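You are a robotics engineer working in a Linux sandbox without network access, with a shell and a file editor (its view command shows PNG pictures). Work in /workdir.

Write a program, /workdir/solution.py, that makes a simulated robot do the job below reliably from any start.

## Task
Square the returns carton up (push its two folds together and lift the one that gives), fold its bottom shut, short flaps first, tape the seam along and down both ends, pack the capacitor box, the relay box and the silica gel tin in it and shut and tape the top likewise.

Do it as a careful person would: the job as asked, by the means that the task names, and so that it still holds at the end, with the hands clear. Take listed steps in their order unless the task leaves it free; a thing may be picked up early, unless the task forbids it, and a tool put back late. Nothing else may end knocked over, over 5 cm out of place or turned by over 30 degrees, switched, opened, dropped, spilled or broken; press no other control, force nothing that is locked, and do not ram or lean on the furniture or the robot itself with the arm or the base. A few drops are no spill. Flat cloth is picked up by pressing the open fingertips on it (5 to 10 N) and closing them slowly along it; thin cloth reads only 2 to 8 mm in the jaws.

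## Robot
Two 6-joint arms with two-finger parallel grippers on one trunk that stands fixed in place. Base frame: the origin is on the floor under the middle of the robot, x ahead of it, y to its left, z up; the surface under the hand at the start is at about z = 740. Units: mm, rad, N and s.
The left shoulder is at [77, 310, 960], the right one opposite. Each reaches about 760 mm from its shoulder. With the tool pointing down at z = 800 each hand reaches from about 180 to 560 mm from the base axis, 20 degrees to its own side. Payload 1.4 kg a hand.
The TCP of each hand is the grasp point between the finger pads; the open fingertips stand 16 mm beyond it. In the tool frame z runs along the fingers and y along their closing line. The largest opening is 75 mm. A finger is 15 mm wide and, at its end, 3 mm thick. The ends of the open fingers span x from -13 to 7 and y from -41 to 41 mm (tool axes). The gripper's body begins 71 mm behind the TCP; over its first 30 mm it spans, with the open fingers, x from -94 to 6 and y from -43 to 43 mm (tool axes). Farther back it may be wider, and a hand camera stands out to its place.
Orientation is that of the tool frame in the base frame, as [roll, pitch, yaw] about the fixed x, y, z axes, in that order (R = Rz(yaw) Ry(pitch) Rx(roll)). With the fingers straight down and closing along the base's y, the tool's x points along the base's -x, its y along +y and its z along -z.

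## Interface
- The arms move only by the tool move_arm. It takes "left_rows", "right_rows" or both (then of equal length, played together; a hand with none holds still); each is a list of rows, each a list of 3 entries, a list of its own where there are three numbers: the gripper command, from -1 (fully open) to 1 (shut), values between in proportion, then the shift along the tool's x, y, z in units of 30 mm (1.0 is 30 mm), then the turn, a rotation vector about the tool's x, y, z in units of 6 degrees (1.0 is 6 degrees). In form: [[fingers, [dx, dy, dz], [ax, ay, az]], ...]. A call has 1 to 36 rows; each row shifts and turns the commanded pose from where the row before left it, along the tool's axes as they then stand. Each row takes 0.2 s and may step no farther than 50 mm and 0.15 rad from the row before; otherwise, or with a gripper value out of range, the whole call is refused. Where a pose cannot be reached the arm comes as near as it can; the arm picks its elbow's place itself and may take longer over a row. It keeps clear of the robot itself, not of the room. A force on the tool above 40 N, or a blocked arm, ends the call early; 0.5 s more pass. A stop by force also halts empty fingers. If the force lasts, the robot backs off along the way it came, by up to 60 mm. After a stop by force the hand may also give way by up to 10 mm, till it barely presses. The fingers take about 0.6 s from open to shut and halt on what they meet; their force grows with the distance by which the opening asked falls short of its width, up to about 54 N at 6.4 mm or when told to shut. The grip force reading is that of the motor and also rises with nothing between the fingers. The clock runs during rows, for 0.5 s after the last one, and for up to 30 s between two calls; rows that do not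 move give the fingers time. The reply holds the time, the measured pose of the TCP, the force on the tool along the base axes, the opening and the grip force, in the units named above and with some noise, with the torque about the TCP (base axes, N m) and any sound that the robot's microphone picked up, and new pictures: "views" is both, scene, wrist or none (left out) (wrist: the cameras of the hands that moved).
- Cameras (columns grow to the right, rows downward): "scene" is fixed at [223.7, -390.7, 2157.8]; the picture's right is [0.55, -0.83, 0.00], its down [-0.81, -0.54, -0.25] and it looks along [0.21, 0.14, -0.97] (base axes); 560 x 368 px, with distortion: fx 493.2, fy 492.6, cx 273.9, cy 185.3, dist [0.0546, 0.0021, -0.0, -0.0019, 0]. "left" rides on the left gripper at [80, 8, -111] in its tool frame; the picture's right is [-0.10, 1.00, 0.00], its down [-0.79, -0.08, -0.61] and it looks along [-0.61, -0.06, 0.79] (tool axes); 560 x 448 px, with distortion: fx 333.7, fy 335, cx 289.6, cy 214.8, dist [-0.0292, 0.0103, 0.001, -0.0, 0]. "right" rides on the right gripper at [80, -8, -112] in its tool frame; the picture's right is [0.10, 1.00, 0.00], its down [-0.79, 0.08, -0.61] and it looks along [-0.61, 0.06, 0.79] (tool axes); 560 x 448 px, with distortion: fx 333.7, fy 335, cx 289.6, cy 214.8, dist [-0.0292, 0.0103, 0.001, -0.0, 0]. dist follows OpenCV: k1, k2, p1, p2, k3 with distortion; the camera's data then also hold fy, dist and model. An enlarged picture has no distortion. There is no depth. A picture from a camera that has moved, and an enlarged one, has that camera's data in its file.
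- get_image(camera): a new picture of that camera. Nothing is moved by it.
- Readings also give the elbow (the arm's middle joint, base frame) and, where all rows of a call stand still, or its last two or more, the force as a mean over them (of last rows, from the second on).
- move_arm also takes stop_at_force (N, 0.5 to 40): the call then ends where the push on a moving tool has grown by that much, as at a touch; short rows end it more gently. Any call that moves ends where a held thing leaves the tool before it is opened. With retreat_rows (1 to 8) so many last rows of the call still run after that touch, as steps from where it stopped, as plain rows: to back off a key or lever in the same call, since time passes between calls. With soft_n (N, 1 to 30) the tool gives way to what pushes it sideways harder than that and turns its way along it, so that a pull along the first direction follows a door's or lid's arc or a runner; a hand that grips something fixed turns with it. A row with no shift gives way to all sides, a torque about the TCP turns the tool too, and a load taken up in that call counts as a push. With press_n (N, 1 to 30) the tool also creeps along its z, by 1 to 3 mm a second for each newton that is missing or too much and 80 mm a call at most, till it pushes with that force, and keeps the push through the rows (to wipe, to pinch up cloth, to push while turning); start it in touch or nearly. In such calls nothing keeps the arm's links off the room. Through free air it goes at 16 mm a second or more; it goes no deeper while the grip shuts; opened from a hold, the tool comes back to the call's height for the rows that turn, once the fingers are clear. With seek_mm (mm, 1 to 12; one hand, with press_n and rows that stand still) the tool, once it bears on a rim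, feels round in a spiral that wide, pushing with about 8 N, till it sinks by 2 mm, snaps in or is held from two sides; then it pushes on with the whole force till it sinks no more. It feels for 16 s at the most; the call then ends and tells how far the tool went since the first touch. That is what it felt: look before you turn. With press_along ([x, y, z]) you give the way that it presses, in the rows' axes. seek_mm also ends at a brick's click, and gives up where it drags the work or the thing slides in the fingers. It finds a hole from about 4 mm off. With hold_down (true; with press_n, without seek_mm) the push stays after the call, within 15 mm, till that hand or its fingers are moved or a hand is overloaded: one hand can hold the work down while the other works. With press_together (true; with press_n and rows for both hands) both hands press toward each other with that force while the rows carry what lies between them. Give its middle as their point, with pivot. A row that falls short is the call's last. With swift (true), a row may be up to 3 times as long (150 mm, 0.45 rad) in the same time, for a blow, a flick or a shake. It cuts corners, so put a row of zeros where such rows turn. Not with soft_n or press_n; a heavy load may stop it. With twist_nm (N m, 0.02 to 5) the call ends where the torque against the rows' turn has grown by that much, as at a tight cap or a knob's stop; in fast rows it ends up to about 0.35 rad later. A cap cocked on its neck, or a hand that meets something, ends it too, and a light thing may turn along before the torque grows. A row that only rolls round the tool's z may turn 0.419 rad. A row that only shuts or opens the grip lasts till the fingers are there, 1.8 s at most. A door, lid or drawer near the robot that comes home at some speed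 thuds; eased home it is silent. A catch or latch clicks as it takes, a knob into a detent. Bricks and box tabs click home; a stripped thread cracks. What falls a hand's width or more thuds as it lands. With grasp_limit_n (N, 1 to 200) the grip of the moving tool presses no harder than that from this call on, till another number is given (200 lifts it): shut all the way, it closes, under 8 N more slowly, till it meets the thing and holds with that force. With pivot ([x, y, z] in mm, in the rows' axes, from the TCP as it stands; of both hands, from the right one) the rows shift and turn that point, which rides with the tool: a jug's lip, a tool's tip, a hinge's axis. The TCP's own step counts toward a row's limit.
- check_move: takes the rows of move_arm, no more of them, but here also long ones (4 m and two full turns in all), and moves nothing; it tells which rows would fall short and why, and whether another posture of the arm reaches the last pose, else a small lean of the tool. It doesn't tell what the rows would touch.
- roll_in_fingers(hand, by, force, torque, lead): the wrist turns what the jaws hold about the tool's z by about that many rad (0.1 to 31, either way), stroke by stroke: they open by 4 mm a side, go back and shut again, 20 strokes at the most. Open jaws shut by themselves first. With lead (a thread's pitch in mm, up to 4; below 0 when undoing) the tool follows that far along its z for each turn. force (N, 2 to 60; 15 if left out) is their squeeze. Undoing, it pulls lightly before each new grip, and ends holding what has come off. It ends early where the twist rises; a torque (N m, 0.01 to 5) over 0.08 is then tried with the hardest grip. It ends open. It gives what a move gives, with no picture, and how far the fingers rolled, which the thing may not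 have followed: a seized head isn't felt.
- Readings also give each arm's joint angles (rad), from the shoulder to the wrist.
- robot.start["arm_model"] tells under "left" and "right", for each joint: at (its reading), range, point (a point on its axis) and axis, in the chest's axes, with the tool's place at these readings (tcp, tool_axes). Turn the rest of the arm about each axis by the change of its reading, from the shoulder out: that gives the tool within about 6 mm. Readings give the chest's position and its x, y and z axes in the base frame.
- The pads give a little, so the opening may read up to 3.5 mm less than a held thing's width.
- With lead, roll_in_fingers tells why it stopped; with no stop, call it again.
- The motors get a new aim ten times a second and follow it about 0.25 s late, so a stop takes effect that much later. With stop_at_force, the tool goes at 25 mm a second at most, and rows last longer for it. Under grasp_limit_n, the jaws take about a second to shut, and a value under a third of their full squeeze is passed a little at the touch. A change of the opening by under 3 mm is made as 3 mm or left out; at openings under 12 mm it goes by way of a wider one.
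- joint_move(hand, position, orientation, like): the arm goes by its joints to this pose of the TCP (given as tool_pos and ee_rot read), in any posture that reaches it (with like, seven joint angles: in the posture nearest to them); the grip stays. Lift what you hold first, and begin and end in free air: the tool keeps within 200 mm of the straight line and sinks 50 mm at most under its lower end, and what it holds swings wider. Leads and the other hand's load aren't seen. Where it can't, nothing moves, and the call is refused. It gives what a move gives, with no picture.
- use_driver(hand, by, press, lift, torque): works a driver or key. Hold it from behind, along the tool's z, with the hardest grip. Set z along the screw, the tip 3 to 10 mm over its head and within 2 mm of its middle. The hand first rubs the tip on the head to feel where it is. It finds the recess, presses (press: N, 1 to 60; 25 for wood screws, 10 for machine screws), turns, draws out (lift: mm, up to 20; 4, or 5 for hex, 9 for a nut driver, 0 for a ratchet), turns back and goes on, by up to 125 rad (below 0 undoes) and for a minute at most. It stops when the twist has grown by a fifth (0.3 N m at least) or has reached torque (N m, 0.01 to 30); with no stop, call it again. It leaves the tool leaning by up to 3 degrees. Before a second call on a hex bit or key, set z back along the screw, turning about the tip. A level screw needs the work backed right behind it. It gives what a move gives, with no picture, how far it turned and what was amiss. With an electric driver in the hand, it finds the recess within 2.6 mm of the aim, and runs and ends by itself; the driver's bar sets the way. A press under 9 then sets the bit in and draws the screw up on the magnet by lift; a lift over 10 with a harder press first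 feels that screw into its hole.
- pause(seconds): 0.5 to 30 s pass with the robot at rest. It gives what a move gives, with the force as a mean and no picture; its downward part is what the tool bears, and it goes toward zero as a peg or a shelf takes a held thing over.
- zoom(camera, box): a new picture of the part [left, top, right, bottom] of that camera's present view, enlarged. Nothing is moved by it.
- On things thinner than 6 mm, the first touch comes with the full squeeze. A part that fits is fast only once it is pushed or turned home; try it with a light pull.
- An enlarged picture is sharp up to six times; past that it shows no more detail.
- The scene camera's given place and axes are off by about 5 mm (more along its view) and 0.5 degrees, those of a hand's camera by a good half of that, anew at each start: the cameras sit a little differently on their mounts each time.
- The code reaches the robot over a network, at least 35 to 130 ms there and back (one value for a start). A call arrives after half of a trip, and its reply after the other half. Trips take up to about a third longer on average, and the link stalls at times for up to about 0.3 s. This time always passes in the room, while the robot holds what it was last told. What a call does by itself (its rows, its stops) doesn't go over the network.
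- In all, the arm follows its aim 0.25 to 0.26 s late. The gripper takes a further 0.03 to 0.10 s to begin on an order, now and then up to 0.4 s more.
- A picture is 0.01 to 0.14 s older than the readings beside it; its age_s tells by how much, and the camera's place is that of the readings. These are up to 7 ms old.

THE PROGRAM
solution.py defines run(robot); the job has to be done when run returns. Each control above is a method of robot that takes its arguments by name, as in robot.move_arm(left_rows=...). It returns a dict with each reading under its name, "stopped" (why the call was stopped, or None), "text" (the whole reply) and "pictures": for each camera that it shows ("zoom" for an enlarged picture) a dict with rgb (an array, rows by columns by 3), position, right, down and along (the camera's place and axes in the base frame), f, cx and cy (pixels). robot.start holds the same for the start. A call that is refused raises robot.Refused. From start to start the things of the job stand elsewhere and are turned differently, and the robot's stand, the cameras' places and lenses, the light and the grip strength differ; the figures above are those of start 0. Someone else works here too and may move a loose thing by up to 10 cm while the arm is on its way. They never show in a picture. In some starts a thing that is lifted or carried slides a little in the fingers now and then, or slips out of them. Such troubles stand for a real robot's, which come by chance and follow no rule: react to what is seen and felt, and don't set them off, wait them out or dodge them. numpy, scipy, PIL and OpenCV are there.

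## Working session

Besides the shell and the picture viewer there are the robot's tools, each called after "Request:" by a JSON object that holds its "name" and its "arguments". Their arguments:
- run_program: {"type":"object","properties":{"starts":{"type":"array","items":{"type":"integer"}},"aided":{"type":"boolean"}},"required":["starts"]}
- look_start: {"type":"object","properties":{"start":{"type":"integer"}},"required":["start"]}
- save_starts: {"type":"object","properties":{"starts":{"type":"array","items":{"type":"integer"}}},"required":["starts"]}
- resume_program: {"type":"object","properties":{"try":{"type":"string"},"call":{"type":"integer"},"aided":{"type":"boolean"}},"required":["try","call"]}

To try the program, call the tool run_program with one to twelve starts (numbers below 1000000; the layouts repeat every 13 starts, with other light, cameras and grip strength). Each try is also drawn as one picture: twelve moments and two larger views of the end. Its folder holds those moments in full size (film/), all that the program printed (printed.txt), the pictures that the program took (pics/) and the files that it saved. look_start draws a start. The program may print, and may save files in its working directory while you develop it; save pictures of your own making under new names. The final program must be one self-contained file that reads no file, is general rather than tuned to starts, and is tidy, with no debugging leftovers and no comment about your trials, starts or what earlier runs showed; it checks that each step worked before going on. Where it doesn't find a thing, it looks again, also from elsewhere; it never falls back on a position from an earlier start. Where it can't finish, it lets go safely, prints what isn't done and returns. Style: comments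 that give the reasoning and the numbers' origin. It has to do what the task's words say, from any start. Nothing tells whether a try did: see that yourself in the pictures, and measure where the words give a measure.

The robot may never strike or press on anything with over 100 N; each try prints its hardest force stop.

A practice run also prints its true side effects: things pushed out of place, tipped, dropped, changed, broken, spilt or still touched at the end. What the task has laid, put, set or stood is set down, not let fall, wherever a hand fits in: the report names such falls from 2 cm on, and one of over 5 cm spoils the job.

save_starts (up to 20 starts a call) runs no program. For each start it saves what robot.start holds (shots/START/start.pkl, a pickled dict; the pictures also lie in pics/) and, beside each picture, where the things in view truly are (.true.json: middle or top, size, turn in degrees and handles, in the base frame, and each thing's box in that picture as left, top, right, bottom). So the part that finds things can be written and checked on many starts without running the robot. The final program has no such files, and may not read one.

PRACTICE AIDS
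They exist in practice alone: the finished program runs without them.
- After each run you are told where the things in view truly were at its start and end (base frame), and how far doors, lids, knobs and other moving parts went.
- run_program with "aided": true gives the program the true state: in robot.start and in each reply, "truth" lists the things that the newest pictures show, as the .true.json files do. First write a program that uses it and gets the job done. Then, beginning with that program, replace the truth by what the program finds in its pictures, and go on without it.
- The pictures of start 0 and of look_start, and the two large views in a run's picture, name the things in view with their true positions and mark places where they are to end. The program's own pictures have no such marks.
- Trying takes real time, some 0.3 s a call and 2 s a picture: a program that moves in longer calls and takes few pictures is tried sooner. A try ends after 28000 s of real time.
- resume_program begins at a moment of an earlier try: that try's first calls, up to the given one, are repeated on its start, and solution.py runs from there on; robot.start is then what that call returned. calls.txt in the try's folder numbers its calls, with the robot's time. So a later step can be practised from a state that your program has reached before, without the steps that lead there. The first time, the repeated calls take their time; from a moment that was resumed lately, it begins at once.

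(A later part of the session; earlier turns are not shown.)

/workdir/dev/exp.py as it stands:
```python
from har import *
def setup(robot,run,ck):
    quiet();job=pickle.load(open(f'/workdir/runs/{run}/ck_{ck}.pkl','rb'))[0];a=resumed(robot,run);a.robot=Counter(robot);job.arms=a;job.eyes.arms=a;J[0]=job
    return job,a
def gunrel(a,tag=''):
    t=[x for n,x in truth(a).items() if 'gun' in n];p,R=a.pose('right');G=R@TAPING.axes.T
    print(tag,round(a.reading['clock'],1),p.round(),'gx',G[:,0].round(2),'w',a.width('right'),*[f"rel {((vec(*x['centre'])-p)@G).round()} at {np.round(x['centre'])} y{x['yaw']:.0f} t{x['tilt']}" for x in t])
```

```bash
cd /workdir; wc -l src/*.py; cat solution.py; ls dev; cat runs/098_start114/out.txt | cut -c1-220 | head -80
```

```text
   187 src/a_geometry.py
   221 src/b_motion.py
   193 src/c_things.py
   347 src/d_pictures.py
   167 src/e_eyes.py
   241 src/f_job.py
   430 src/g_folding.py
   289 src/h_taping.py
   133 src/i_packing.py
    84 src/j_job.py
  2292 total
import sys; sys.path.insert(0,'/workdir/dev')
from exp import *
def G(tag):
    t=[x for n,x in truth(J[0].arms).items() if 'gun' in n];g=J[0].gun;print('GUN',tag,desc(g),g and g.side,[(x['centre'],x['yaw'],x['tilt'],x['foot_top_z']) for x in t])
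def run(robot):
  try:run2(robot)
  except Exception:traceback.print_exc(file=sys.stdout,limit=-2)
def run2(robot):
    job,a=setup(robot,'090_start114',7)
    job.carton=Carton(455,-180,41,flaps=SHUT);job.gun=None;a.unsure=set(HANDS)
    a.fingers({'right':-1});job.find_gun();G('found')
    job.carry_gun(Gun(425,-555,108));job.find_gun();G('from')
    traced(Arms,'move',lambda s,r,a:G('  ') if sys._getframe(3).f_code.co_name in('flip_gun','drag_gun') else 0)
    job.flip_gun();G('flipped')
    c=job.gun.centre;pic(job.eyes.peer('right',c,Z,job.boxes(),250),'hand');G('seen');job.find_gun();G('found')
    job.carry_gun(GUN_READY);G('ready')
__pycache__
ck.py
dbg.py
exp.py
feas.py
geo.py
gn.py
gt.py
har.py
kin.py
lay.py
lib.py
log.sh
maps.py
mock.py
mocks.sh
mont.py
o.sh
ov.sh
resume.txt
show.sh
sq.py
st.py
steps.py
stiff.py
sub.py
sum.py
tp.py
tp.sh
trace.py
up.py
v.sh
var
  run2:11 t=557 | r [ 408 -575  786] e=[-65  -2 -98] F=[ 1  0 -1]
   fit v001_fit G(430,-540,y46) 0.052
GUN found G(430,-540,y46) 1 [([432.0, -550.0, 769.0], 44.0, 0, [740.0, 798.0])]
   grip [-15.   1.   0.] 6 11.852240256826093
   fit v002_fit G(430,-538,y46) 0.070
  take_gun:132 t=564 | r [ 395 -599  809] e=[1 0 1] F=[-1  0  0] w=60.1
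  take_gun:133 t=567 | r [ 395 -599  768] e=[1 0 0] F=[0 1 1] w=60.1
  take_gun:134 t=568 | r [ 395 -599  758] e=[1 1 0] F=[ 0 -1  1] w=60.1
  take_gun:135 t=570 | r [ 396 -600  759] e=[1 0 1] F=[ 0 -1  4] w=22.1
  lift_gun:141 t=571 | r [ 392 -602  782] e=[-2 -2 -4] F=[ 0  0 -6] w=21.8
  carry_gun:214 t=575 | r [ 464 -618  779] e=[ 1 -3 -2] F=[-2  1 -5] w=21.8
WARN hits right -3 ball 40 row 6 of 7
  put_gun:149 t=577 | r [ 464 -615  758] e=[2 0 9] F=[-2  2 10] w=21.8
WARN hits right -3 ball 40 row 0 of 1
  put_gun:150 t=578 | r [ 464 -615  752] e=[1 0 3] F=[-1  0  1] w=59.7
  put_gun:153 t=580 | r [ 463 -616  821] e=[ 1 -1 -2] F=[0 1 0] w=59.7
   fit v003_fit G(425,-549,y107) 0.079
GUN from G(425,-549,y107) 1 [([433.0, -563.0, 769.0], 106.0, 0, [740.0, 798.0])]
   fit v004_fit G(425,-551,y107) 0.022
  g:60 t=589 | r [ 474 -652  809] e=[1 0 1] F=[0 0 0] w=59.7
GUN    G(425,-551,y107) 1 [([433.0, -563.0, 769.0], 106.0, 0, [740.0, 798.0])]
  g:60 t=591 | r [ 474 -652  770] e=[1 0 2] F=[ 0 -1  0] w=59.7
GUN    G(425,-551,y107) 1 [([433.0, -563.0, 769.0], 106.0, 0, [740.0, 798.0])]
  g:60 t=593 | r [ 474 -651  759] e=[1 0 1] F=[ 2 -2  0] w=59.7
GUN    G(425,-551,y107) 1 [([433.0, -563.0, 769.0], 106.0, 0, [740.0, 798.0])]
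  take_gun:135 t=597 | r [ 475 -652  759] e=[1 0 1] F=[ 2 -1  1] w=22.4
  g:60 t=603 | r [ 429 -505 1015] e=[ 0  4 -5] F=[ 1  0 -5] w=22.1
   | stopped in row 9 (right hand): the force on the tool passed its limit at 46 N (the readings are from after the stop); the commanded pose is now the measured one
  g:60 STOP t=613 | r [ 460 -465  883] e=[0 0 0] F=[-1  0  3] w=53.1
   | stopped in row 25 (right hand): the force on the tool passed its limit at 41 N (the readings are from after the stop); the commanded pose is now the measured one
  g:60 STOP t=619 | r [ 487 -468  856] e=[0 0 0] F=[-2  1  5] w=60.7
GUN    G(425,-551,y107) 1 [([484.0, -431.0, 828.0], 71.0, 86, [673.0, 983.0])]
  put_gun:150 t=620 | r [ 489 -466  857] e=[1 1 1] F=[0 1 5] w=58.1
  g:60 t=622 | r [ 418 -443  843] e=[61  6 20] F=[ 2  0 27] w=63.7
GUN    G(440,-490,y-35) 1 [([458.0, -432.0, 827.0], 72.0, 90, [671.0, 983.0])]
GUN flipped G(440,-490,y-35) 1 [([458.0, -432.0, 827.0], 72.0, 90, [671.0, 983.0])]
GUN seen G(440,-490,y-35) 1 [([402.0, -532.0, 789.0], 63.0, 90, [676.0, 903.0])]
   fit v006_fit G(354,-604,y28) 0.874
   fit v007_fit G(409,-508,y50) 0.140
   fit v008_fit G(394,-520,y56) 0.967
   fit v009_fit G(314,-695,y-121) 0.388
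   fit v010_fit G(408,-513,y50) 0.134
   fit v011_fit G(395,-519,y56) 0.953
   fit v012_fit G(369,-630,y66) 1.199
   fit v013_fit G(407,-511,y50) 0.160
   fit v014_fit G(394,-518,y56) 0.956
   fit v015_fit G(409,-508,y50) 0.152
   fit v016_fit G(980,-559,y-151) 1.905
   fit v017_fit G(951,-560,y-201) 4.391
   fit v018_fit G(400,-530,y53) 0.884
   fit v019_fit G(386,-516,y61) 0.731
   fit v020_fit G(319,-699,y-128) 0.405
   fit v021_fit G(384,-554,y-124) 0.901
   fit v022_fit G(388,-517,y60) 0.529
   fit v023_fit G(317,-695,y-131) 0.312
   fit v024_fit G(1132,-760,y-17) 4.757
   fit v025_fit G(908,-354,y70) 1.000
   fit v026_fit G(987,-127,y-161) 49.000
Traceback (most recent call last):
  File "solution.py", line 15, in run2
    c=job.gun.centre;pic(job.eyes.peer('right',c,Z,job.boxes(),250),'hand');G('seen');job.find_gun();G('found')
                                                                                      ~~~~~~~~~~~~^^
  File "/workdir/src/f_job.py", line 93, in find_gun
    raise Trouble("the tape gun is not to be found")
dbg.Trouble: the tape gun is not to be found
```

```bash
cd /workdir; cat src/h_taping.py
```

```text
class Strip:
    """Lays one strip of tape, with the gun in the right hand. Stations are (u, height, swing): the place of
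    the roller's axis from the middle of the carton's top, and how far the handle leans to the left.
    The roller's radius is 12 mm."""
    ROLLER = TAPING.in_tool(Gun.ROLLER)
    WEIGHTS = (TAPING.in_tool(vec(15, -8, 0)), 4), (vec(-44, 0, -70), 4)  # the gun and the hand
    # Tape sticks within some 13 mm of the seam and from 4 N on. Where it does not, these are tried: (aside, harder).
    SEARCH = (-10, 0.6), (10, 0.6), (-20, 1.0), (20, 1.0), (0, 1.6)

    def __init__(self, job, carton):
        self.job, self.arms, self.carton = job, job.arms, carton
        self.error = vec(0, 0, 0)  # where the roller is read to be, less where it is on the carton
        self.trim = self.free = vec(0, 0, 0)  # what the command needs beyond that; what it needs in free air
        self.begun = False

    def pose(self, u, height, swing, force=0 * X):
        carton = self.carton
        R = carton.frame @ turn(Y, -swing * DEG) @ np.c_[-Z, X, -Y] @ TAPING.axes
        where = carton.at(*(vec(u, 0, carton.top() + height) + self.error + self.trim))
        return place("right", R, self.ROLLER, where, carton.frame @ force, self.WEIGHTS)

    def read(self):
        carton = self.carton
        return (self.arms.point("right", self.ROLLER) - carton.at(0, 0, carton.top())) @ carton.frame

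    def go(self, *stations, step=8):
        """Gives by how much the roller falls short of the last station."""
        self.arms.move(*[{"right": self.pose(*station)} for station in stations], step=step, settle=2)
        self.job.mind_gun()
        u, height = stations[-1][:2]
        return vec(u, 0, height) + self.error - self.read()

    def lift(self, *stations, step=8):
        """Goes on through free air."""
        self.trim = vec(self.free[0], self.trim[1], self.free[2])
        self.go(*stations, step=step)

    def press(self, normal, newtons, station, pull=1.2):
        """Goes to a station on a face, against the tape's pull. The soft wrist trails and strays, which is made
        up for as it goes. Returns False if the roller has dropped off the face."""
        short = self.go((*station, -newtons * normal + pull * np.cross(normal, Y)))
        depth = short @ normal
        if depth > 10 and pull > 0 and not MOCK:
            return False
        self.job.expect(MOCK or np.abs(short).max() < 40, "the roller has lost its way on the carton")
        self.trim = np.clip(self.trim + vec(0.5, 0.8, 0.5) * (short - depth * normal), -25, 25)
        self.error -= 0.7 * depth * normal * (not MOCK)
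        return True

    def roll(self, normal, newtons, stations):
        """Rolls along a face. While the tape sticks, it is heard to rip off the roll every 20 mm; where it falls
        silent, the roller goes back and tries anew. Gives where the face ended under it, if it did."""
        sounds, search, aside, harder = self.arms.sounds, list(self.SEARCH), 0, 0
        heard, lost, i, mark = 0, 0, 1, self.read()
        while i < len(stations):
            rips, before = sounds.count("rip"), self.read()
            if not self.press(normal, newtons + harder, stations[i]):
                return before
            if sounds.count("rip") > rips or MOCK:
                if i >= lost:
                    search, aside = list(self.SEARCH), 0
                heard, mark = i, self.read()
            elif np.linalg.norm(self.read() - mark) > 27 and search:
                by, harder = search.pop(0)
                lost, i = max(lost, i), max(heard - 1, 0)
                u, height, swing = stations[i]
                here = self.read() - self.error + 14 * normal
                self.lift((here[0], here[2], swing))
                self.error[1] += by - aside
                aside = by
                self.go((u + 14 * normal[0], height + 14 * normal[2], swing))
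                self.touch_down(normal, newtons + harder, stations[i])
                mark = self.read()
            i += 1

    def touch_down(self, normal, newtons, station):
        self.begun = True
        for share in (0.7, 1):
            self.press(normal, share * newtons, station, pull=0)

    def first_part(self, boxes):
        """Up the right end and along the seam to near its middle."""
        self.arms.travel({"right": self.pose(172, -66, -8)}, boxes)
        self.trim = self.free = self.go((172, -68, -8))
        self.carton, aside = self.job.eyes.off_seam(self.carton, self.arms.point("right", self.ROLLER))
        self.error[1] = self.read()[1] - aside
        self.job.expect(abs(self.error[1]) < 32, "the tape gun has turned in the fingers")
        self.go((146, -68, -8))
        # Much more than 5 N would push the carton from under the left hand.
        self.touch_down(X, 4.8, (136, -68, -8))
        self.roll(X, 4.8, [(136, height, -8) for height in range(-68, -7, 12)])
        self.lift((134, 10, -6, -2.5 * X), (126, 22, -3, -1.5 * X), (112, 23, 0, -1.2 * X))
        self.touch_down(Z, 5, (112, 12, 2))
        self.job.expect(self.roll(Z, 5, [(112, 12, 2)] + [(u, 12, 8) for u in (90, 68, 46, 25)]) is None, "the roller has left the carton")
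        self.press(Z, 6, (25, 12, 8), pull=-0.5)

    def second_part(self):
        """On along the seam and down the left end."""
        way = [(u, 12, np.interp(u, (-112, 0), (52, 12))) for u in (25, 0, -25, -50, -72, -94, *range(-112, -190, -10))]
        # The roller drops off the far edge when its axis is 4 to 14 mm beyond, which tells where that edge is.
        edge = vec(-129, 0, 0) if MOCK else self.roll(Z, 5, way)
        self.job.expect(edge is not None and abs(edge[0] + 129) < 50, "the roller has left the carton")
        self.error[0] = edge[0] + 129
        self.lift((-150, -6, 52, -1.2 * Z), (-142, -8, 52, -1.2 * Z))
        self.touch_down(-X, 4.6, (-136, -9, 52))
        self.roll(-X, 4.8, [(-136, height, 52) for height in (-9, -22, -34, -46, -58, -67)])

    def break_off(self):
        """Drawn away by some 10 cm, the tape snaps."""
        u, _, height = self.read() - self.error
        if u > 0:
            self.lift((u + 25, height + 20, 0), (u + 45, 45, 5), (250, 45, 12), step=12)
        else:
            self.lift((u - 34, height + 10 + 30 * (u > -125), 45), (-215, max(height, 0) + 10, 32), (-205, 55, 22), step=12)
        return u


class Taping(Bench):
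    """Handles the tape gun."""

    def take_gun(self, grasp, newtons=200):
        arms = self.arms
        arms.travel({"right": self.gun.pose(grasp, 70)}, self.boxes(), {"right": -0.6})
        view = self.eyes.from_hand("right")
        # The camera looks along the gun at a slant, so that its height has to be fitted too.
        gun, misfit = fit_outline(view, red_mask(view), self.gun, dict(x=4, y=4, yaw=2, up=3))
        self.expect(misfit < 0.45 and gun.near(self.gun, 45, 20), "the tape gun is not where it was")
        self.gun = gun = gun.moved(up=np.clip(gun.centre[2] - TABLE_Z - 31, -2, 8))
        self.gun_home = self.gun_home or gun
        arms.move({"right": gun.pose(grasp, 50)}, step=15)
        self.expect(arms.move({"right": gun.pose(grasp, 10)}, step=5, stop_at_force=14) or MOCK, "a finger came down on the tape gun")
        arms.move({"right": gun.pose(grasp)}, step=5)
        arms.fingers({"right": 1}, 4 if newtons > 20 else 7, grasp_limit_n=newtons)
        self.mind_gun()

    def lift_gun(self, grasp):
        self.take_gun(grasp)
        self.held["right"], self.arms.load["right"] = (self.gun, grasp), grasp.balls()
        self.arms.move({"right": self.gun.pose(grasp, 28)}, step=8)
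        self.mind_gun()

    def mind_gun(self):
        self.expect(17 < self.arms.width("right") < 27, "the tape gun is not in the hand")  # its handle is 21 mm thick

    def put_gun(self, gun, grasp):
        arms = self.arms
        arms.move({"right": gun.pose(grasp, -3)}, step=5)
        arms.fingers({"right": -0.6})
        self.held.pop("right", None)
        arms.load["right"], self.gun = NOTHING, gun
        arms.move({"right": gun.pose(grasp, 70)})

    def flip_gun(self):
        """Pinched lightly by its handle, the gun pivots between the pads. It is raised until it hangs head down,
        and laid down the other way. The hand turns with it, which takes it past the upright."""
        def poses(gun, facing, stations):
            return [{"right": (gun.at(vec(ahead - 100, -17, up - 2)), gun.axes @ Grasp(tilt, facing).axes)} for ahead, up, tilt in stations]

        self.take_gun(Grasp(-28, 1, along=-100), 11)
        self.arms.move(*poses(self.gun, 1, ((35, 130, -30), (150, 262, -32))), step=14)
        self.mind_gun()
        # The head, 250 mm from the pads, stays where it meets the table.
        arc = [(250 - 250 * np.cos(angle * DEG), 250 * np.sin(angle * DEG), 0.6 * angle + 10) for angle in range(75, -1, -15)]
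        self.arms.move(*poses(FLIP_TO, -1, [(250, 268, 66), *arc]), step=12)
        self.put_gun(FLIP_TO, Grasp(10, -1, along=-100))

    def drag_gun(self):
        """Where the handle is out of reach, the fingertips press on the roll and draw the gun nearer."""
        arms, hub = self.arms, self.gun.at(Gun.HUB)
        way = GUN_READY.at(Gun.HUB) - hub
        way *= min(1, 170 / np.linalg.norm(way))
        bearing = np.arctan2(*(hub - shoulder("right"))[1::-1]) / DEG
        options = list(itertools.product((0, 20, 38), range(20, 81, 10), (90, -90, 45, -45, 0)))

        def poses(option, up=0.0):
            inward, lean, roll = option
            return [tip("right", down(bearing, lean, 0, roll), hub + inward * unit(way) + share * way + (height + up) * Z, -force * Z)
                    for share, height, force in ((0, 35, 0), (0, 0, 0), (0, 0, 10), (1, 0, 10), (1, 0, -5), (1, 40, -5))]

        option = arms.easiest("right", options, lambda option: poses(option)[:2], self.boxes(), 1, 3)
        arms.travel({"right": poses(option)[0]}, self.boxes(), {"right": 1})
        up = arms.land("right", 60) - hub[2]
        print("   grip", option, up)
        if up > -20:
            arms.move(*[{"right": pose} for pose in poses(option, up)[2:]], step=10)

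    def carry_gun(self, goal):
        """Moves the gun to a goal, lying on its side and just clear of the table. Where one grasp does not reach
        all the way, the gun is set down and taken anew. After a fall it may have to be drawn nearer or turned over."""
        options = vec(*itertools.product(range(-45, 46, 15), (-1, 1), range(-20, 21, 10)))
        for _ in range(9):
            gun = self.gun
            if gun.near(goal, 25, 10):
                return
            if gun.near(FLIP_FROM, 25, 10):
                self.flip_gun()
                self.find_gun()
                continue
            # Where the plate is up, it covers the root of the handle.
            grasps = [Grasp(*option, -62 if gun.side > 0 else -88) for option in options]
            way, boxes = gun.way_to(goal if gun.side > 0 else FLIP_FROM), self.table.tall + self.carton.boxes()
            gaps = [box_gaps((place.at(Gun.BALLS[:, :3]), Gun.BALLS[:, 3]), boxes).min() for place in way]
            rooms = [self.arms.room("right", *stack(place.pose(grasp, up) for grasp in grasps), boxes + place.boxes()[:2], -0.6)
                     .clip(max=gap - min(gaps[0], 0) + 12) for place, gap in zip(way, gaps) for up in (0, 70)]
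            rooms = np.minimum.accumulate(rooms)[1::2].clip(max=12)
            # The hand's camera sees the gun best when the fingers lean toward its head.
            worth = (rooms > 0) * (np.arange(len(way))[:, None] + 1) * 10 + rooms - np.abs(options - vec(25, -1, 0)) @ vec(0.05, 1, 0.2)
            last, best = np.unravel_index(worth.argmax(), worth.shape)
            print("   grip", options[best], last, rooms[last, best])
            if last and rooms[last, best] > 0:
                self.lift_gun(grasps[best])
                self.arms.move(*[{"right": place.pose(grasps[best], 28)} for place in self.gun.way_to(way[last])], step=15)
                self.mind_gun()
                self.put_gun(way[last], grasps[best])
            else:
                self.drag_gun()
                self.find_gun()
        raise Trouble("the tape gun cannot be brought to its place")

    def return_gun(self):
        self.carry_gun(self.gun_home)
        self.find_gun()
        self.expect(self.gun.near(self.gun_home, 32, 15), "the tape gun is not back in its place")

    def taped(self):
        """Whether tape covers the seam and runs down both ends. A full tail is 60 mm long;
        those of the top run into those of the bottom."""
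        seam = seam_taped(self.look(), self.carton)
        tails = [self.eyes.tail(hand, self.carton, self.boxes()) for hand in HANDS]
        print("      taped", seam, tails)
        return MOCK or seam and min(tails) > (88 if self.carton.under == SHUT else 44)

    def hold_down(self, place, orientations, grip, stations):
        """The left hand presses on the carton's top, through stations (height, force). It gives the poses
        that take it off again. The soft wrist gives way at a slant, so the command has to move along that
        slant while the force grows or wanes; else the fingertips would take the carton along."""
        arms, carton = self.arms, self.carton

        def poses(R, top=carton.at(*place, carton.top()), stations=stations):
            return [tip("left", R, top + height * Z, -force * Z) for height, force in stations]

        R = arms.easiest("left", orientations, poses, [], grip, 5)
        return poses(R), lambda: poses(R, arms.point("left"), ((0, -6), (45, -6)))

    def tape(self):
        """The left hand presses the long flaps shut, astride the seam, while the right one tapes. Once the
        tape holds them, it leaves the seam to the roller and holds the carton down beside it."""
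        arms, shut = self.arms, self.carton.flaps == SHUT
        if shut and self.taped():
            return
        self.bring(TAPE_SPOTS)
        self.carry_gun(GUN_READY)
        carton = self.carton
        stations = ((75, -9), (4, -9), (4, 20)) if shut else ((85, 0), (45, 0), (20, 6), (5, 16), (2, 20))
        astride, leave = self.hold_down((-35, 0), [down(carton.yaw - 90, lean) for lean in (44, 50, 56, 62)], -1, stations)
        arms.travel({"left": astride[0]}, self.boxes(), {"left": -0.25 if shut else -1})
        self.expect(self.still_there(), "the carton has been moved")
        arms.move(*[{"left": pose} for pose in astride[1:-1]], step=6)
        arms.grip["left"] = -0.25  # nearer to the seam, the fingertips have more leverage
        arms.move({"left": astride[-1]}, step=3, settle=2)
        height = arms.point("left")[2] - TABLE_Z - carton.top()
        self.expect(MOCK or -12 < height < 17 and self.still_there(20), "the flaps do not go flat")
        self.lift_gun(TAPING)
        strip, boxes = Strip(self, carton.but(flaps=SHUT)), self.others() + carton.but(flaps=SHUT).boxes()
        rips = arms.sounds.count("rip")
        try:
            strip.first_part(boxes)
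            self.expect(MOCK or arms.sounds.count("rip") > rips + 3, "the tape does not stick")
            self.carton = strip.carton
            orientations = [down(carton.yaw - 90, lean, -30) for lean in (38, 45, 52, 59)]
            beside, leave_beside = self.hold_down((-75, 66), orientations, 1, ((45, -9), (2, -9), (2, 17)))
            arms.move(*[{"left": pose} for pose in leave()], step=8)
            arms.fingers({"left": 1})
            leave = leave_beside
            arms.move(*[{"left": pose} for pose in beside], step=8, settle=2)
            strip.second_part()
        finally:
            # While the tape still joins the gun to the carton, the left hand must not let go.
            at_left = strip.begun and arms.width("right") > 17 and strip.break_off() <= 0
            arms.move(*[{"left": pose} for pose in leave()], step=8)
            if at_left:
                self.eyes.make_way(carton.outline(), boxes, ["left"])
                strip.go((-120, 75, 22), (40, 70, 12), (190, 45, 12), step=25)
        arms.travel({"right": self.gun.pose(TAPING, 28)}, boxes)
        self.mind_gun()
        self.put_gun(self.gun, TAPING)
        self.expect(self.taped(), "the tape does not cover the seam and both ends")
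```

```bash
cd /workdir; cat src/a_geometry.py src/b_motion.py
```

```text
import contextlib
import functools
import itertools
import re

import cv2
import numpy as np
from scipy.optimize import least_squares, minimize
from scipy.spatial.transform import Rotation

# ----------------------------------------------------------------------------- geometry
# Lengths are in mm, forces in N. Joint angles are in rad, all other angles in degrees.
X, Y, Z = np.eye(3)
DEG = np.pi / 180
HANDS = ("left", "right")
SIDE = {"left": 1, "right": -1}
OTHER = {"left": "right", "right": "left"}
TABLE_Z = 740.0


def vec(*a):
    return np.array(a, float)


def unit(v):
    return v / np.linalg.norm(v)


def turn(axis, rad):
    """Rotation matrices about a unit axis, for one angle or an array of them."""
    k = np.array([[0, -axis[2], axis[1]], [axis[2], 0, -axis[0]], [-axis[1], axis[0], 0]])
    a = np.asarray(rad, float)[..., None, None]
    return np.eye(3) + np.sin(a) * k + (1 - np.cos(a)) * (k @ k)


def rotvec(R):
    return Rotation.from_matrix(R).as_rotvec()


def wrap(degrees, period=360):
    return (degrees + period / 2) % period - period / 2


def stack(poses):
    """Poses (position, orientation) as one array of positions and one of orientations."""
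    return [np.array(part) for part in zip(*poses)]


def down(heading=0.0, lean=0.0, side=0.0, roll=0.0):
    """Tool orientation. From straight down, the fingertips lean ahead along the heading and
    then to its left (side); roll turns the hand about its fingers."""
    straight = np.diag([-1.0, 1.0, -1.0])
    return turn(Z, heading * DEG) @ turn(X, side * DEG) @ turn(Y, -lean * DEG) @ straight @ turn(Z, roll * DEG)


# ----------------------------------------------------------------------------- the arms
# Link lengths and joint ranges are those of robot.start["arm_model"], written as a base
# yaw, three pitch joints, a wrist yaw and a wrist roll.
UPPER, FORE, WRIST = 264.0, vec(245, 0, 60), 74.0
FLANGE_TO_TCP = vec(44, 0, 166.3)
TOOL_AHEAD = np.array([[0, 0, 1], [0, 1, 0], [-1, 0, 0]], float)
LOW = vec(-2.58, -1.536, 0.035, -1.536, -1.536, -2.059)
HIGH = vec(2.58, 2.059, 3.054, 1.536, 1.536, 2.059)
# Joint stiffness in N m/rad, from the lag of the tool behind its command under known pushes.
STIFFNESS = vec(280, 350, 350, 30, 11.5, 9)
FINGERTIP, CAMERA = vec(-3, 0, 16), vec(84, 0, -117)


def shoulder(hand):
    return vec(60, 300 * SIDE[hand], 960)


def forward(hand, q):
    """Joint angles (..., 6) -> TCP, tool axes, a point on each joint's axis, those axes."""
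    R1 = turn(Z, q[..., 0])
    p2 = shoulder(hand) + R1 @ vec(20, 0, 0)
    R2 = R1 @ turn(Y, q[..., 1])
    p3 = p2 + R2 @ (UPPER * Z)
    R3 = R2 @ turn(Y, q[..., 2] - np.pi / 2)
    p4 = p3 + R3 @ FORE
    R4 = R3 @ turn(Y, q[..., 3])
    p5 = p4 + R4 @ (WRIST * X)
    R5 = R4 @ turn(Z, q[..., 4])
    R = R5 @ turn(X, q[..., 5]) @ TOOL_AHEAD
    points = [shoulder(hand), p2, p3, p4, p5, p5]
    return p5 + R @ FLANGE_TO_TCP, R, points, [Z, R1 @ Y, R1 @ Y, R1 @ Y, R4 @ Z, R5 @ X]


def inverse(hand, p, R):
    """Poses -> joint angles (elbow up) and the margin: rad left to the nearest joint stop,
    or, in units of 200 mm, the spare reach or the wrist's distance from the arm's own base.
    Below 0 the pose is out of reach. The robot also keeps the hand's camera 70 mm off the upper arm,
    and the wrist off its trunk, which it meets when the arm swings inward by over 80 degrees."""
    w = p - R @ FLANGE_TO_TCP - shoulder(hand)
    base = np.arctan2(w[..., 1], w[..., 0])
    M = turn(Z, -base) @ R @ TOOL_AHEAD.T
    pitch = np.arctan2(-M[..., 2, 0], M[..., 0, 0])
    yaw = np.arcsin(np.clip(M[..., 1, 0], -1, 1))
    roll = np.arctan2(-M[..., 1, 2], M[..., 1, 1])
    x = np.hypot(w[..., 0], w[..., 1]) - WRIST * np.cos(pitch) - 20
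    z = w[..., 2] + WRIST * np.sin(pitch)
    reach, fore = np.hypot(x, z), np.linalg.norm(FORE)
    bend = np.arccos(np.clip((reach ** 2 - UPPER ** 2 - fore ** 2) / (2 * UPPER * fore), -1, 1))
    lift = np.arctan2(x, z) - np.arctan2(fore * np.sin(bend), UPPER + fore * np.cos(bend))
    elbow = bend + np.arctan2(FORE[2], FORE[0])
    q = np.stack([base, lift, elbow, wrap(pitch - lift - elbow + np.pi / 2, 2 * np.pi), yaw, roll], -1)
    camera = (turn(Z, -base) @ (p + R @ CAMERA - shoulder(hand))[..., None])[..., 0] - 20 * X
    upper = turn(Y, lift) @ Z
    gap = np.linalg.norm(camera - upper * np.maximum((camera * upper).sum(-1, keepdims=True), 0), axis=-1)
    return q, np.min([np.minimum(q - LOW, HIGH - q).min(-1), (UPPER + fore - 8 - reach) / 200, (x - 60) / 200,
                      (gap - 72) / 100, 1.43 + SIDE[hand] * base], 0)


def place(hand, R, point, where, force=None, weights=()):
    """The command that brings a point of the tool to a place. It lies so far beyond that the
    soft joints push with `force` there and bear the weights ((tool point, N), ...)."""
    p = where - R @ point
    loads = [(p + R @ at, newtons * Z) for at, newtons in weights] + ([] if force is None else [(where, force)])
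    if not loads:
        return p, R
    q = inverse(hand, p, R)[0]
    points, axes = forward(hand, q)[2:]
    torque = sum((np.cross(axes, (at - np.array(points)) / 1000) @ f for at, f in loads))
    return forward(hand, q + torque / STIFFNESS)[:2]


def tip(hand, R, where, force=None):
    return place(hand, R, FINGERTIP, where, force)


# ----------------------------------------------------------------------------- clearances
# The hand as balls (x, y, z, radius in the tool frame), from its given spans and from how
# its fingers and camera look in the pictures. The first four of a finger are its tip.
FINGER_BALLS = vec([-7, 1.5, 12, 4], [2, 1.5, 12, 4], [-14, 3, -6, 6], [0, 3, -6, 6], [-26, 5, -28, 8],
                   [-3, 7, -28, 9], [-50, 9, -50, 10], [-25, 10, -52, 13], [-5, 11, -52, 13], [-80, 10, -62, 12])
BODY_BALLS = vec(*[[x, y, -78, 14] for x in (-80, -44, -8) for y in (-32, 0, 32)],
                 *[[-44, 0, z, 31] for z in (-105, -135, -165)],
                 [-80, 0, -100, 18], [15, 0, -120, 9], [45, 0, -120, 9])
FINGERTIP_BALLS = [0, 1, 2, 3, 10, 11, 12, 13]
# (from joint, to joint, share of the way, radius) along wrist, forearm and upper arm
LINK_BALLS = ([(4, 3, t, 37) for t in (0.5, 1)] + [(3, 2, t, 38) for t in (0.2, 0.4, 0.6, 0.8)]
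              + [(3, 2, 1, 48)] + [(2, 1, t, 44) for t in (0.3, 0.6, 0.9)])


def hand_balls(hand, grip):
    finger = FINGER_BALLS + vec(0, 18.75 * (1 - grip), 0, 0)
    return np.vstack([finger, finger * vec(1, -1, 1, 1), BODY_BALLS, [*CAMERA + 8 * SIDE[hand] * Y, 22]])


def arm_balls(hand, q, tool_balls):
    """Centres (..., n, 3) and radii of the balls that stand for an arm with its hand."""
    p, R, joints, axes = forward(hand, q)
    tool = p[..., None, :] + tool_balls[:, :3] @ np.swapaxes(R, -1, -2)
    links = [joints[a] + (joints[b] - joints[a]) * t for a, b, t, _ in LINK_BALLS]
    motor = [joints[4] + axes[4] * out for out in (35, 62)]  # the wrist's yaw motor stands out by 90 mm
    radii = np.r_[tool_balls[:, 3], [r for *_, r in LINK_BALLS], 33, 33]
    return np.concatenate([tool, np.stack(links + motor, -2)], -2), radii


def box(centre, size, R=np.eye(3)):
    return np.array(centre, float), np.array(size, float) / 2, R


def box_gaps(balls, boxes):
    """For each ball, its distance from the nearest box (below 0: how deep it is inside)."""
    centres, radii = balls
    gaps = np.full(centres.shape[:-1], 1e3)
    for centre, half, R in boxes:
        d = np.abs((centres - centre) @ R) - half
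        gaps = np.minimum(gaps, np.linalg.norm(np.maximum(d, 0), axis=-1) + np.minimum(d.max(-1), 0))
    return gaps - radii


def ball_gap(a, b):
    d = np.linalg.norm(a[0][..., :, None, :] - b[0][..., None, :, :], axis=-1)
    return (d - a[1][:, None] - b[1]).min((-1, -2))


# The table; the robot's crossbar, as far out as check_move refuses the hand's camera; its mast;
# and the next table to the left, on which a heat sealer stands with its arm raised.
FIXED = [box((500, 0, TABLE_Z - 100), (3000, 3000, 200)), box((48, 0, 755), (236, 860, 210)),
         box((-35, 0, 1300), (70, 70, 900)), box((720, 990, TABLE_Z), (1000, 1000, 500))]


def arm_gaps(hand, balls, boxes):
    """Like box_gaps, with all that is fixed. The robot also stops a hand 72 mm from the other shoulder."""
    return np.minimum(box_gaps(balls, boxes + FIXED), np.linalg.norm(balls[0] - shoulder(OTHER[hand]), axis=-1) - balls[1] - 72)


# ----------------------------------------------------------------------------- motion
NOTHING = np.zeros((0, 4))


class Trouble(Exception):
    """A step did not work out."""


class Arms:
    """Moves the two arms, and keeps track of the commanded poses that rows start from."""

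    def __init__(self, robot):
        self.robot = robot
        self.reading = robot.start
        self.command = {h: self.pose(h) for h in HANDS}
        self.grip = {h: float(np.clip(1 - self.width(h) / 37.5, -1, 1)) for h in HANDS}
        self.load = dict.fromkeys(HANDS, NOTHING)  # balls of what a hand carries
        self.unsure = set()  # hands whose commanded pose is known only roughly
        self.sounds = []
        self.random = np.random.default_rng(0)

    def pose(self, hand):
        R = Rotation.from_euler("xyz", self.reading[hand + "_ee_rot"]).as_matrix()
        return vec(*self.reading[hand + "_tool_pos"]), R

    def point(self, hand, point=FINGERTIP):
        p, R = self.pose(hand)
        return p + R @ point

    def force(self, hand):
        return vec(*self.reading[hand + "_wrist_force"])

    def width(self, hand):
        return self.reading[hand + "_grip_width"]

    def joints(self, hand):
        return inverse(hand, *self.command[hand])[0]

    def balls(self, hand, q=None, grip=None):
        tool = np.vstack([hand_balls(hand, self.grip[hand] if grip is None else grip), self.load[hand]])
        return arm_balls(hand, self.joints(hand) if q is None else q, tool)

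    def play(self, paths, settle=1, **options):
        """Runs paths (hand: one pose a row) together. Returns whether they ran to their end."""
        count = max(len(path) for path in paths.values()) + settle
        paths = {h: list(path) + [path[-1]] * (count - len(path)) for h, path in paths.items()}
        for first in range(0, count, 36):
            rows = {}
            for hand, path in paths.items():
                rows[hand + "_rows"] = []
                for p, R in path[first:first + 36]:
                    p0, R0 = self.command[hand]
                    rows[hand + "_rows"].append([self.grip[hand], (R0.T @ (p - p0) / 30).tolist(),
                                                 (rotvec(R0.T @ R) / (6 * DEG)).tolist()])
                    self.command[hand] = p, R
            self.reading = self.robot.move_arm(**rows, **options)
            self.sounds += re.findall("rip|snap|thud", str(self.reading.get("heard")))
            if self.reading["stopped"] or "out of reach" in self.reading["text"]:
                # The robot takes its command back to about where the tool has got to.
                self.command.update({hand: self.pose(hand) for hand in paths})
                self.unsure.update(paths)
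                return False
        return True

    def move(self, *stations, step=20.0, swing=0.1, settle=1, **options):
        """Straight lines through stations ({hand: pose}); the hands reach each one together.
        step (mm) and swing (rad) are the most that a row of 0.2 s covers."""
        paths = {h: [self.command[h]] for h in stations[0]}
        for station in stations:
            legs = {h: (p - paths[h][-1][0], rotvec(paths[h][-1][1].T @ R)) for h, (p, R) in station.items()}
            n = int(max(max(np.linalg.norm(d) / step, np.linalg.norm(w) / swing) for d, w in legs.values())) + 1
            for hand, (d, w) in legs.items():
                p, R = paths[hand][-1]
                paths[hand] += [(p + d * i / n, R @ Rotation.from_rotvec(w * i / n).as_matrix())
                                for i in range(1, n + 1)]
        return self.play({h: path[1:] for h, path in paths.items()}, settle, **options)

    def wait(self, seconds):
        self.reading = self.robot.pause(seconds=seconds)

    def shifted(self, hand, by):
        p, R = self.command[hand]
        return p + by, R

    def fingers(self, grips, rows=3, **options):
        self.grip.update(grips)
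        self.play({h: [self.command[h]] for h in grips}, rows - 1, **options)

    def land(self, hand, drop=50, force=6):
        """Lowers a hand until it meets something, and gives its fingertips' height as it is read."""
        p, R = self.command[hand]
        self.move({hand: (p - drop * Z, R)}, step=2.5, stop_at_force=force)
        self.command[hand] = vec(p[0], p[1], self.command[hand][0][2]), R  # a touch leaves it on its line
        return self.point(hand)[2]

    def room(self, hand, p, R, boxes, grip=None, other=None, pinched=()):
        """How comfortable poses are, in mm: the least of the clearance (the fingertips, which
        are to touch things, aside) and the reach margin, with 0.01 rad counted as 1 mm.
        In a pinch, the fingers are clear of all but the boxes that are pinched."""
        q, spare = inverse(hand, p, R)
        room, within = 100 * spare, spare > 0
        if within.any():
            balls = self.balls(hand, q[within], grip)
            gaps = np.minimum(np.delete(arm_gaps(hand, balls, boxes), [] if pinched else FINGERTIP_BALLS, -1).min(-1),
                              box_gaps(balls, pinched)[:, 2 * len(FINGER_BALLS):].min(-1))
            room[within] = np.minimum(room[within], gaps if other is None else np.minimum(gaps, ball_gap(balls, other) - 10))
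        return room

    def least_room(self, hand, poses, boxes, grip=None, other=None):
        return self.room(hand, *stack(poses), boxes, grip, other).min()

    def easiest(self, hand, options, poses, boxes, grip=None, enough=10.0):
        """The first of the options whose poses leave enough room, or else the one that leaves most."""
        return max(options, key=lambda option: min(enough, self.least_room(hand, poses(option), boxes, grip)))

    def route(self, hand, goal, other, boxes, margin):
        """Joint angles of a way to `goal` that keeps clear of the boxes and the other arm's balls,
        and its clearances. It is direct if it can be, else found by a two-tree random search and
        shortened. Like a rubber band, it is then pushed off whatever it passes closely."""
        start = self.joints(hand)

        def gaps(q):
            balls, spare = self.balls(hand, q), inverse(hand, *forward(hand, q)[:2])[1]
            return np.concatenate([arm_gaps(hand, balls, boxes), np.stack([ball_gap(balls, other) - 10, 1000 * spare], -1)], -1)

        def clearance(q):
            return gaps(q).min(-1)

        def spread(way, apart):
            marks = np.r_[0, np.cumsum(np.abs(np.diff(way, axis=0)).max(1))]
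            return np.array([np.interp(np.linspace(0, marks[-1], 3 + int(marks[-1] / apart)), marks, q) for q in np.transpose(way)]).T

        ends = [(forward(hand, q)[0], clearance(q) - 2) for q in (start, goal)]

        def free(*way):
            q = spread(way, 0.035)
            p = forward(hand, q)[0]
            # Near its ends the way may be as tight as those ends are.
            need = np.min([c + 0.2 * np.linalg.norm(p - e, axis=1) for e, c in ends], 0)
            return bool((clearance(q) >= np.minimum(need, margin)).all())

        trees = [[(start, None)], [(goal, None)]]
        way = [start, goal] if free(start, goal) else None
        for trial in range(1500):
            if way:
                break
            tree, far = trees[trial % 2], trees[1 - trial % 2]
            middle = start + (goal - start) * self.random.random()
            aim = np.clip(middle + self.random.normal(size=6) * vec(0.3, 0.4, 0.5, 0.6, 0.5, 0.5) * (1 + trial / 500),
                          LOW + 0.1, HIGH - vec(0.1, 0.1, 0.5, 0.1, 0.2, 0.1))
            aim[2], aim[4] = max(aim[2], 0.45), max(aim[4], -1.33)
            near = min(tree, key=lambda node: np.abs(node[0] - aim).sum())
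            aim = near[0] + (aim - near[0]) * min(1.0, self.random.uniform(0.1, 0.7) / np.abs(aim - near[0]).max())
            if not free(near[0], aim):
                continue
            tree.append((aim, near))
            meet = min(far, key=lambda node: np.abs(node[0] - aim).sum())
            if free(aim, meet[0]):
                halves = []
                for node in (tree[-1], meet):
                    halves.append([])
                    while node:
                        halves[-1].append(node[0])
                        node = node[1]
                way = (halves[0][::-1] + halves[1])[::-1 if trial % 2 else 1]
        if not way:
            raise Trouble("no clear way for the %s arm" % hand)
        for _ in range(30 if len(way) > 2 else 0):
            i, j = sorted(self.random.choice(len(way) - 1, 2, replace=False))
            a = way[i] + (way[i + 1] - way[i]) * self.random.random()
            b = way[j] + (way[j + 1] - way[j]) * self.random.random()
            if free(a, b):
                way = way[:i + 1] + [a, b] + way[j + 1:]
        band = spread(way, 0.07)
        for _ in range(20 if clearance(band).min() < 40 else 0):
            crowding = np.exp(-gaps(band[1:-1, None] + 0.01 * np.eye(7, 6)).clip(min=0) / 9).sum(-1)
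            slope = crowding[:, :6] - crowding[:, 6:]
            band[1:-1] += 0.3 * np.diff(band, 2, axis=0) - 0.02 * slope / (np.linalg.norm(slope, axis=1, keepdims=True) + 0.04)
            way = band.copy() if free(*band) else way
        way = spread(way, 0.004)
        return way, clearance(way)

    def reset(self, hand):
        """Rows are steps, so an error in the commanded pose would last. A move by joints sets it anew."""
        p, R = self.command[hand]
        self.unsure.remove(hand)
        with contextlib.suppress(self.robot.Refused):
            self.reading = self.robot.joint_move(hand=hand, position=p.tolist(), like=list(self.reading[hand + "_joint angles"]),
                                                 orientation=Rotation.from_matrix(R).as_euler("xyz").tolist())

    def travel(self, goals, boxes, grips=None, margin=22.0, step=42.0):
        """Takes hands through free air to their goal poses, one after the other, or together
        where their ways allow it. The grips change before the hands set off."""
        ways, ends = {}, {}
        for hand, goal in goals.items():
            ends[hand], spare = inverse(hand, *goal)
            if spare < 0:
                raise Trouble("a pose is out of the %s arm's reach" % hand)
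        for hand in self.unsure & set(goals):
            self.reset(hand)
        wait = 2 * any(self.grip[hand] != grip for hand, grip in (grips or {}).items())
        self.grip.update(grips or {})
        # A hand whose goal is still taken up by the other arm goes second.
        for hand in sorted(goals, key=lambda h: -ball_gap(self.balls(h, ends[h]), self.balls(OTHER[h]))):
            other = OTHER[hand]
            fine, clear = self.route(hand, ends[hand], self.balls(other, ends[other] if ways else None), boxes, margin)
            ps, Rs = forward(hand, fine)[:2]
            length = np.maximum(np.linalg.norm(np.diff(ps, axis=0), axis=1) / step,
                                np.linalg.norm(rotvec(np.swapaxes(Rs[:-1], 1, 2) @ Rs[1:]), axis=1) / 0.125)
            # The arm follows late and so cuts corners, the less the slower it goes.
            length = np.r_[0, np.cumsum(length / np.clip(clear[1:] / 50, 0.4, 1))]
            marks = np.linspace(0, length[-1], 2 + int(length[-1]))[1:]
            ways[hand] = np.vstack([fine[[0] * wait], fine[np.searchsorted(length, marks[:-1])], ends[hand]])
        count = max(len(q) for q in ways.values())
        both = [self.balls(h, q[np.minimum(np.arange(count), len(q) - 1)]) for h, q in ways.items()]
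        together = len(both) == 2 and ball_gap(*both).min() > 40
        for group in [list(ways)] if together else [[h] for h in ways]:
            if not self.play({h: list(zip(*forward(h, ways[h])[:2])) for h in group}):
                raise Trouble("an arm was stopped on its way")
```

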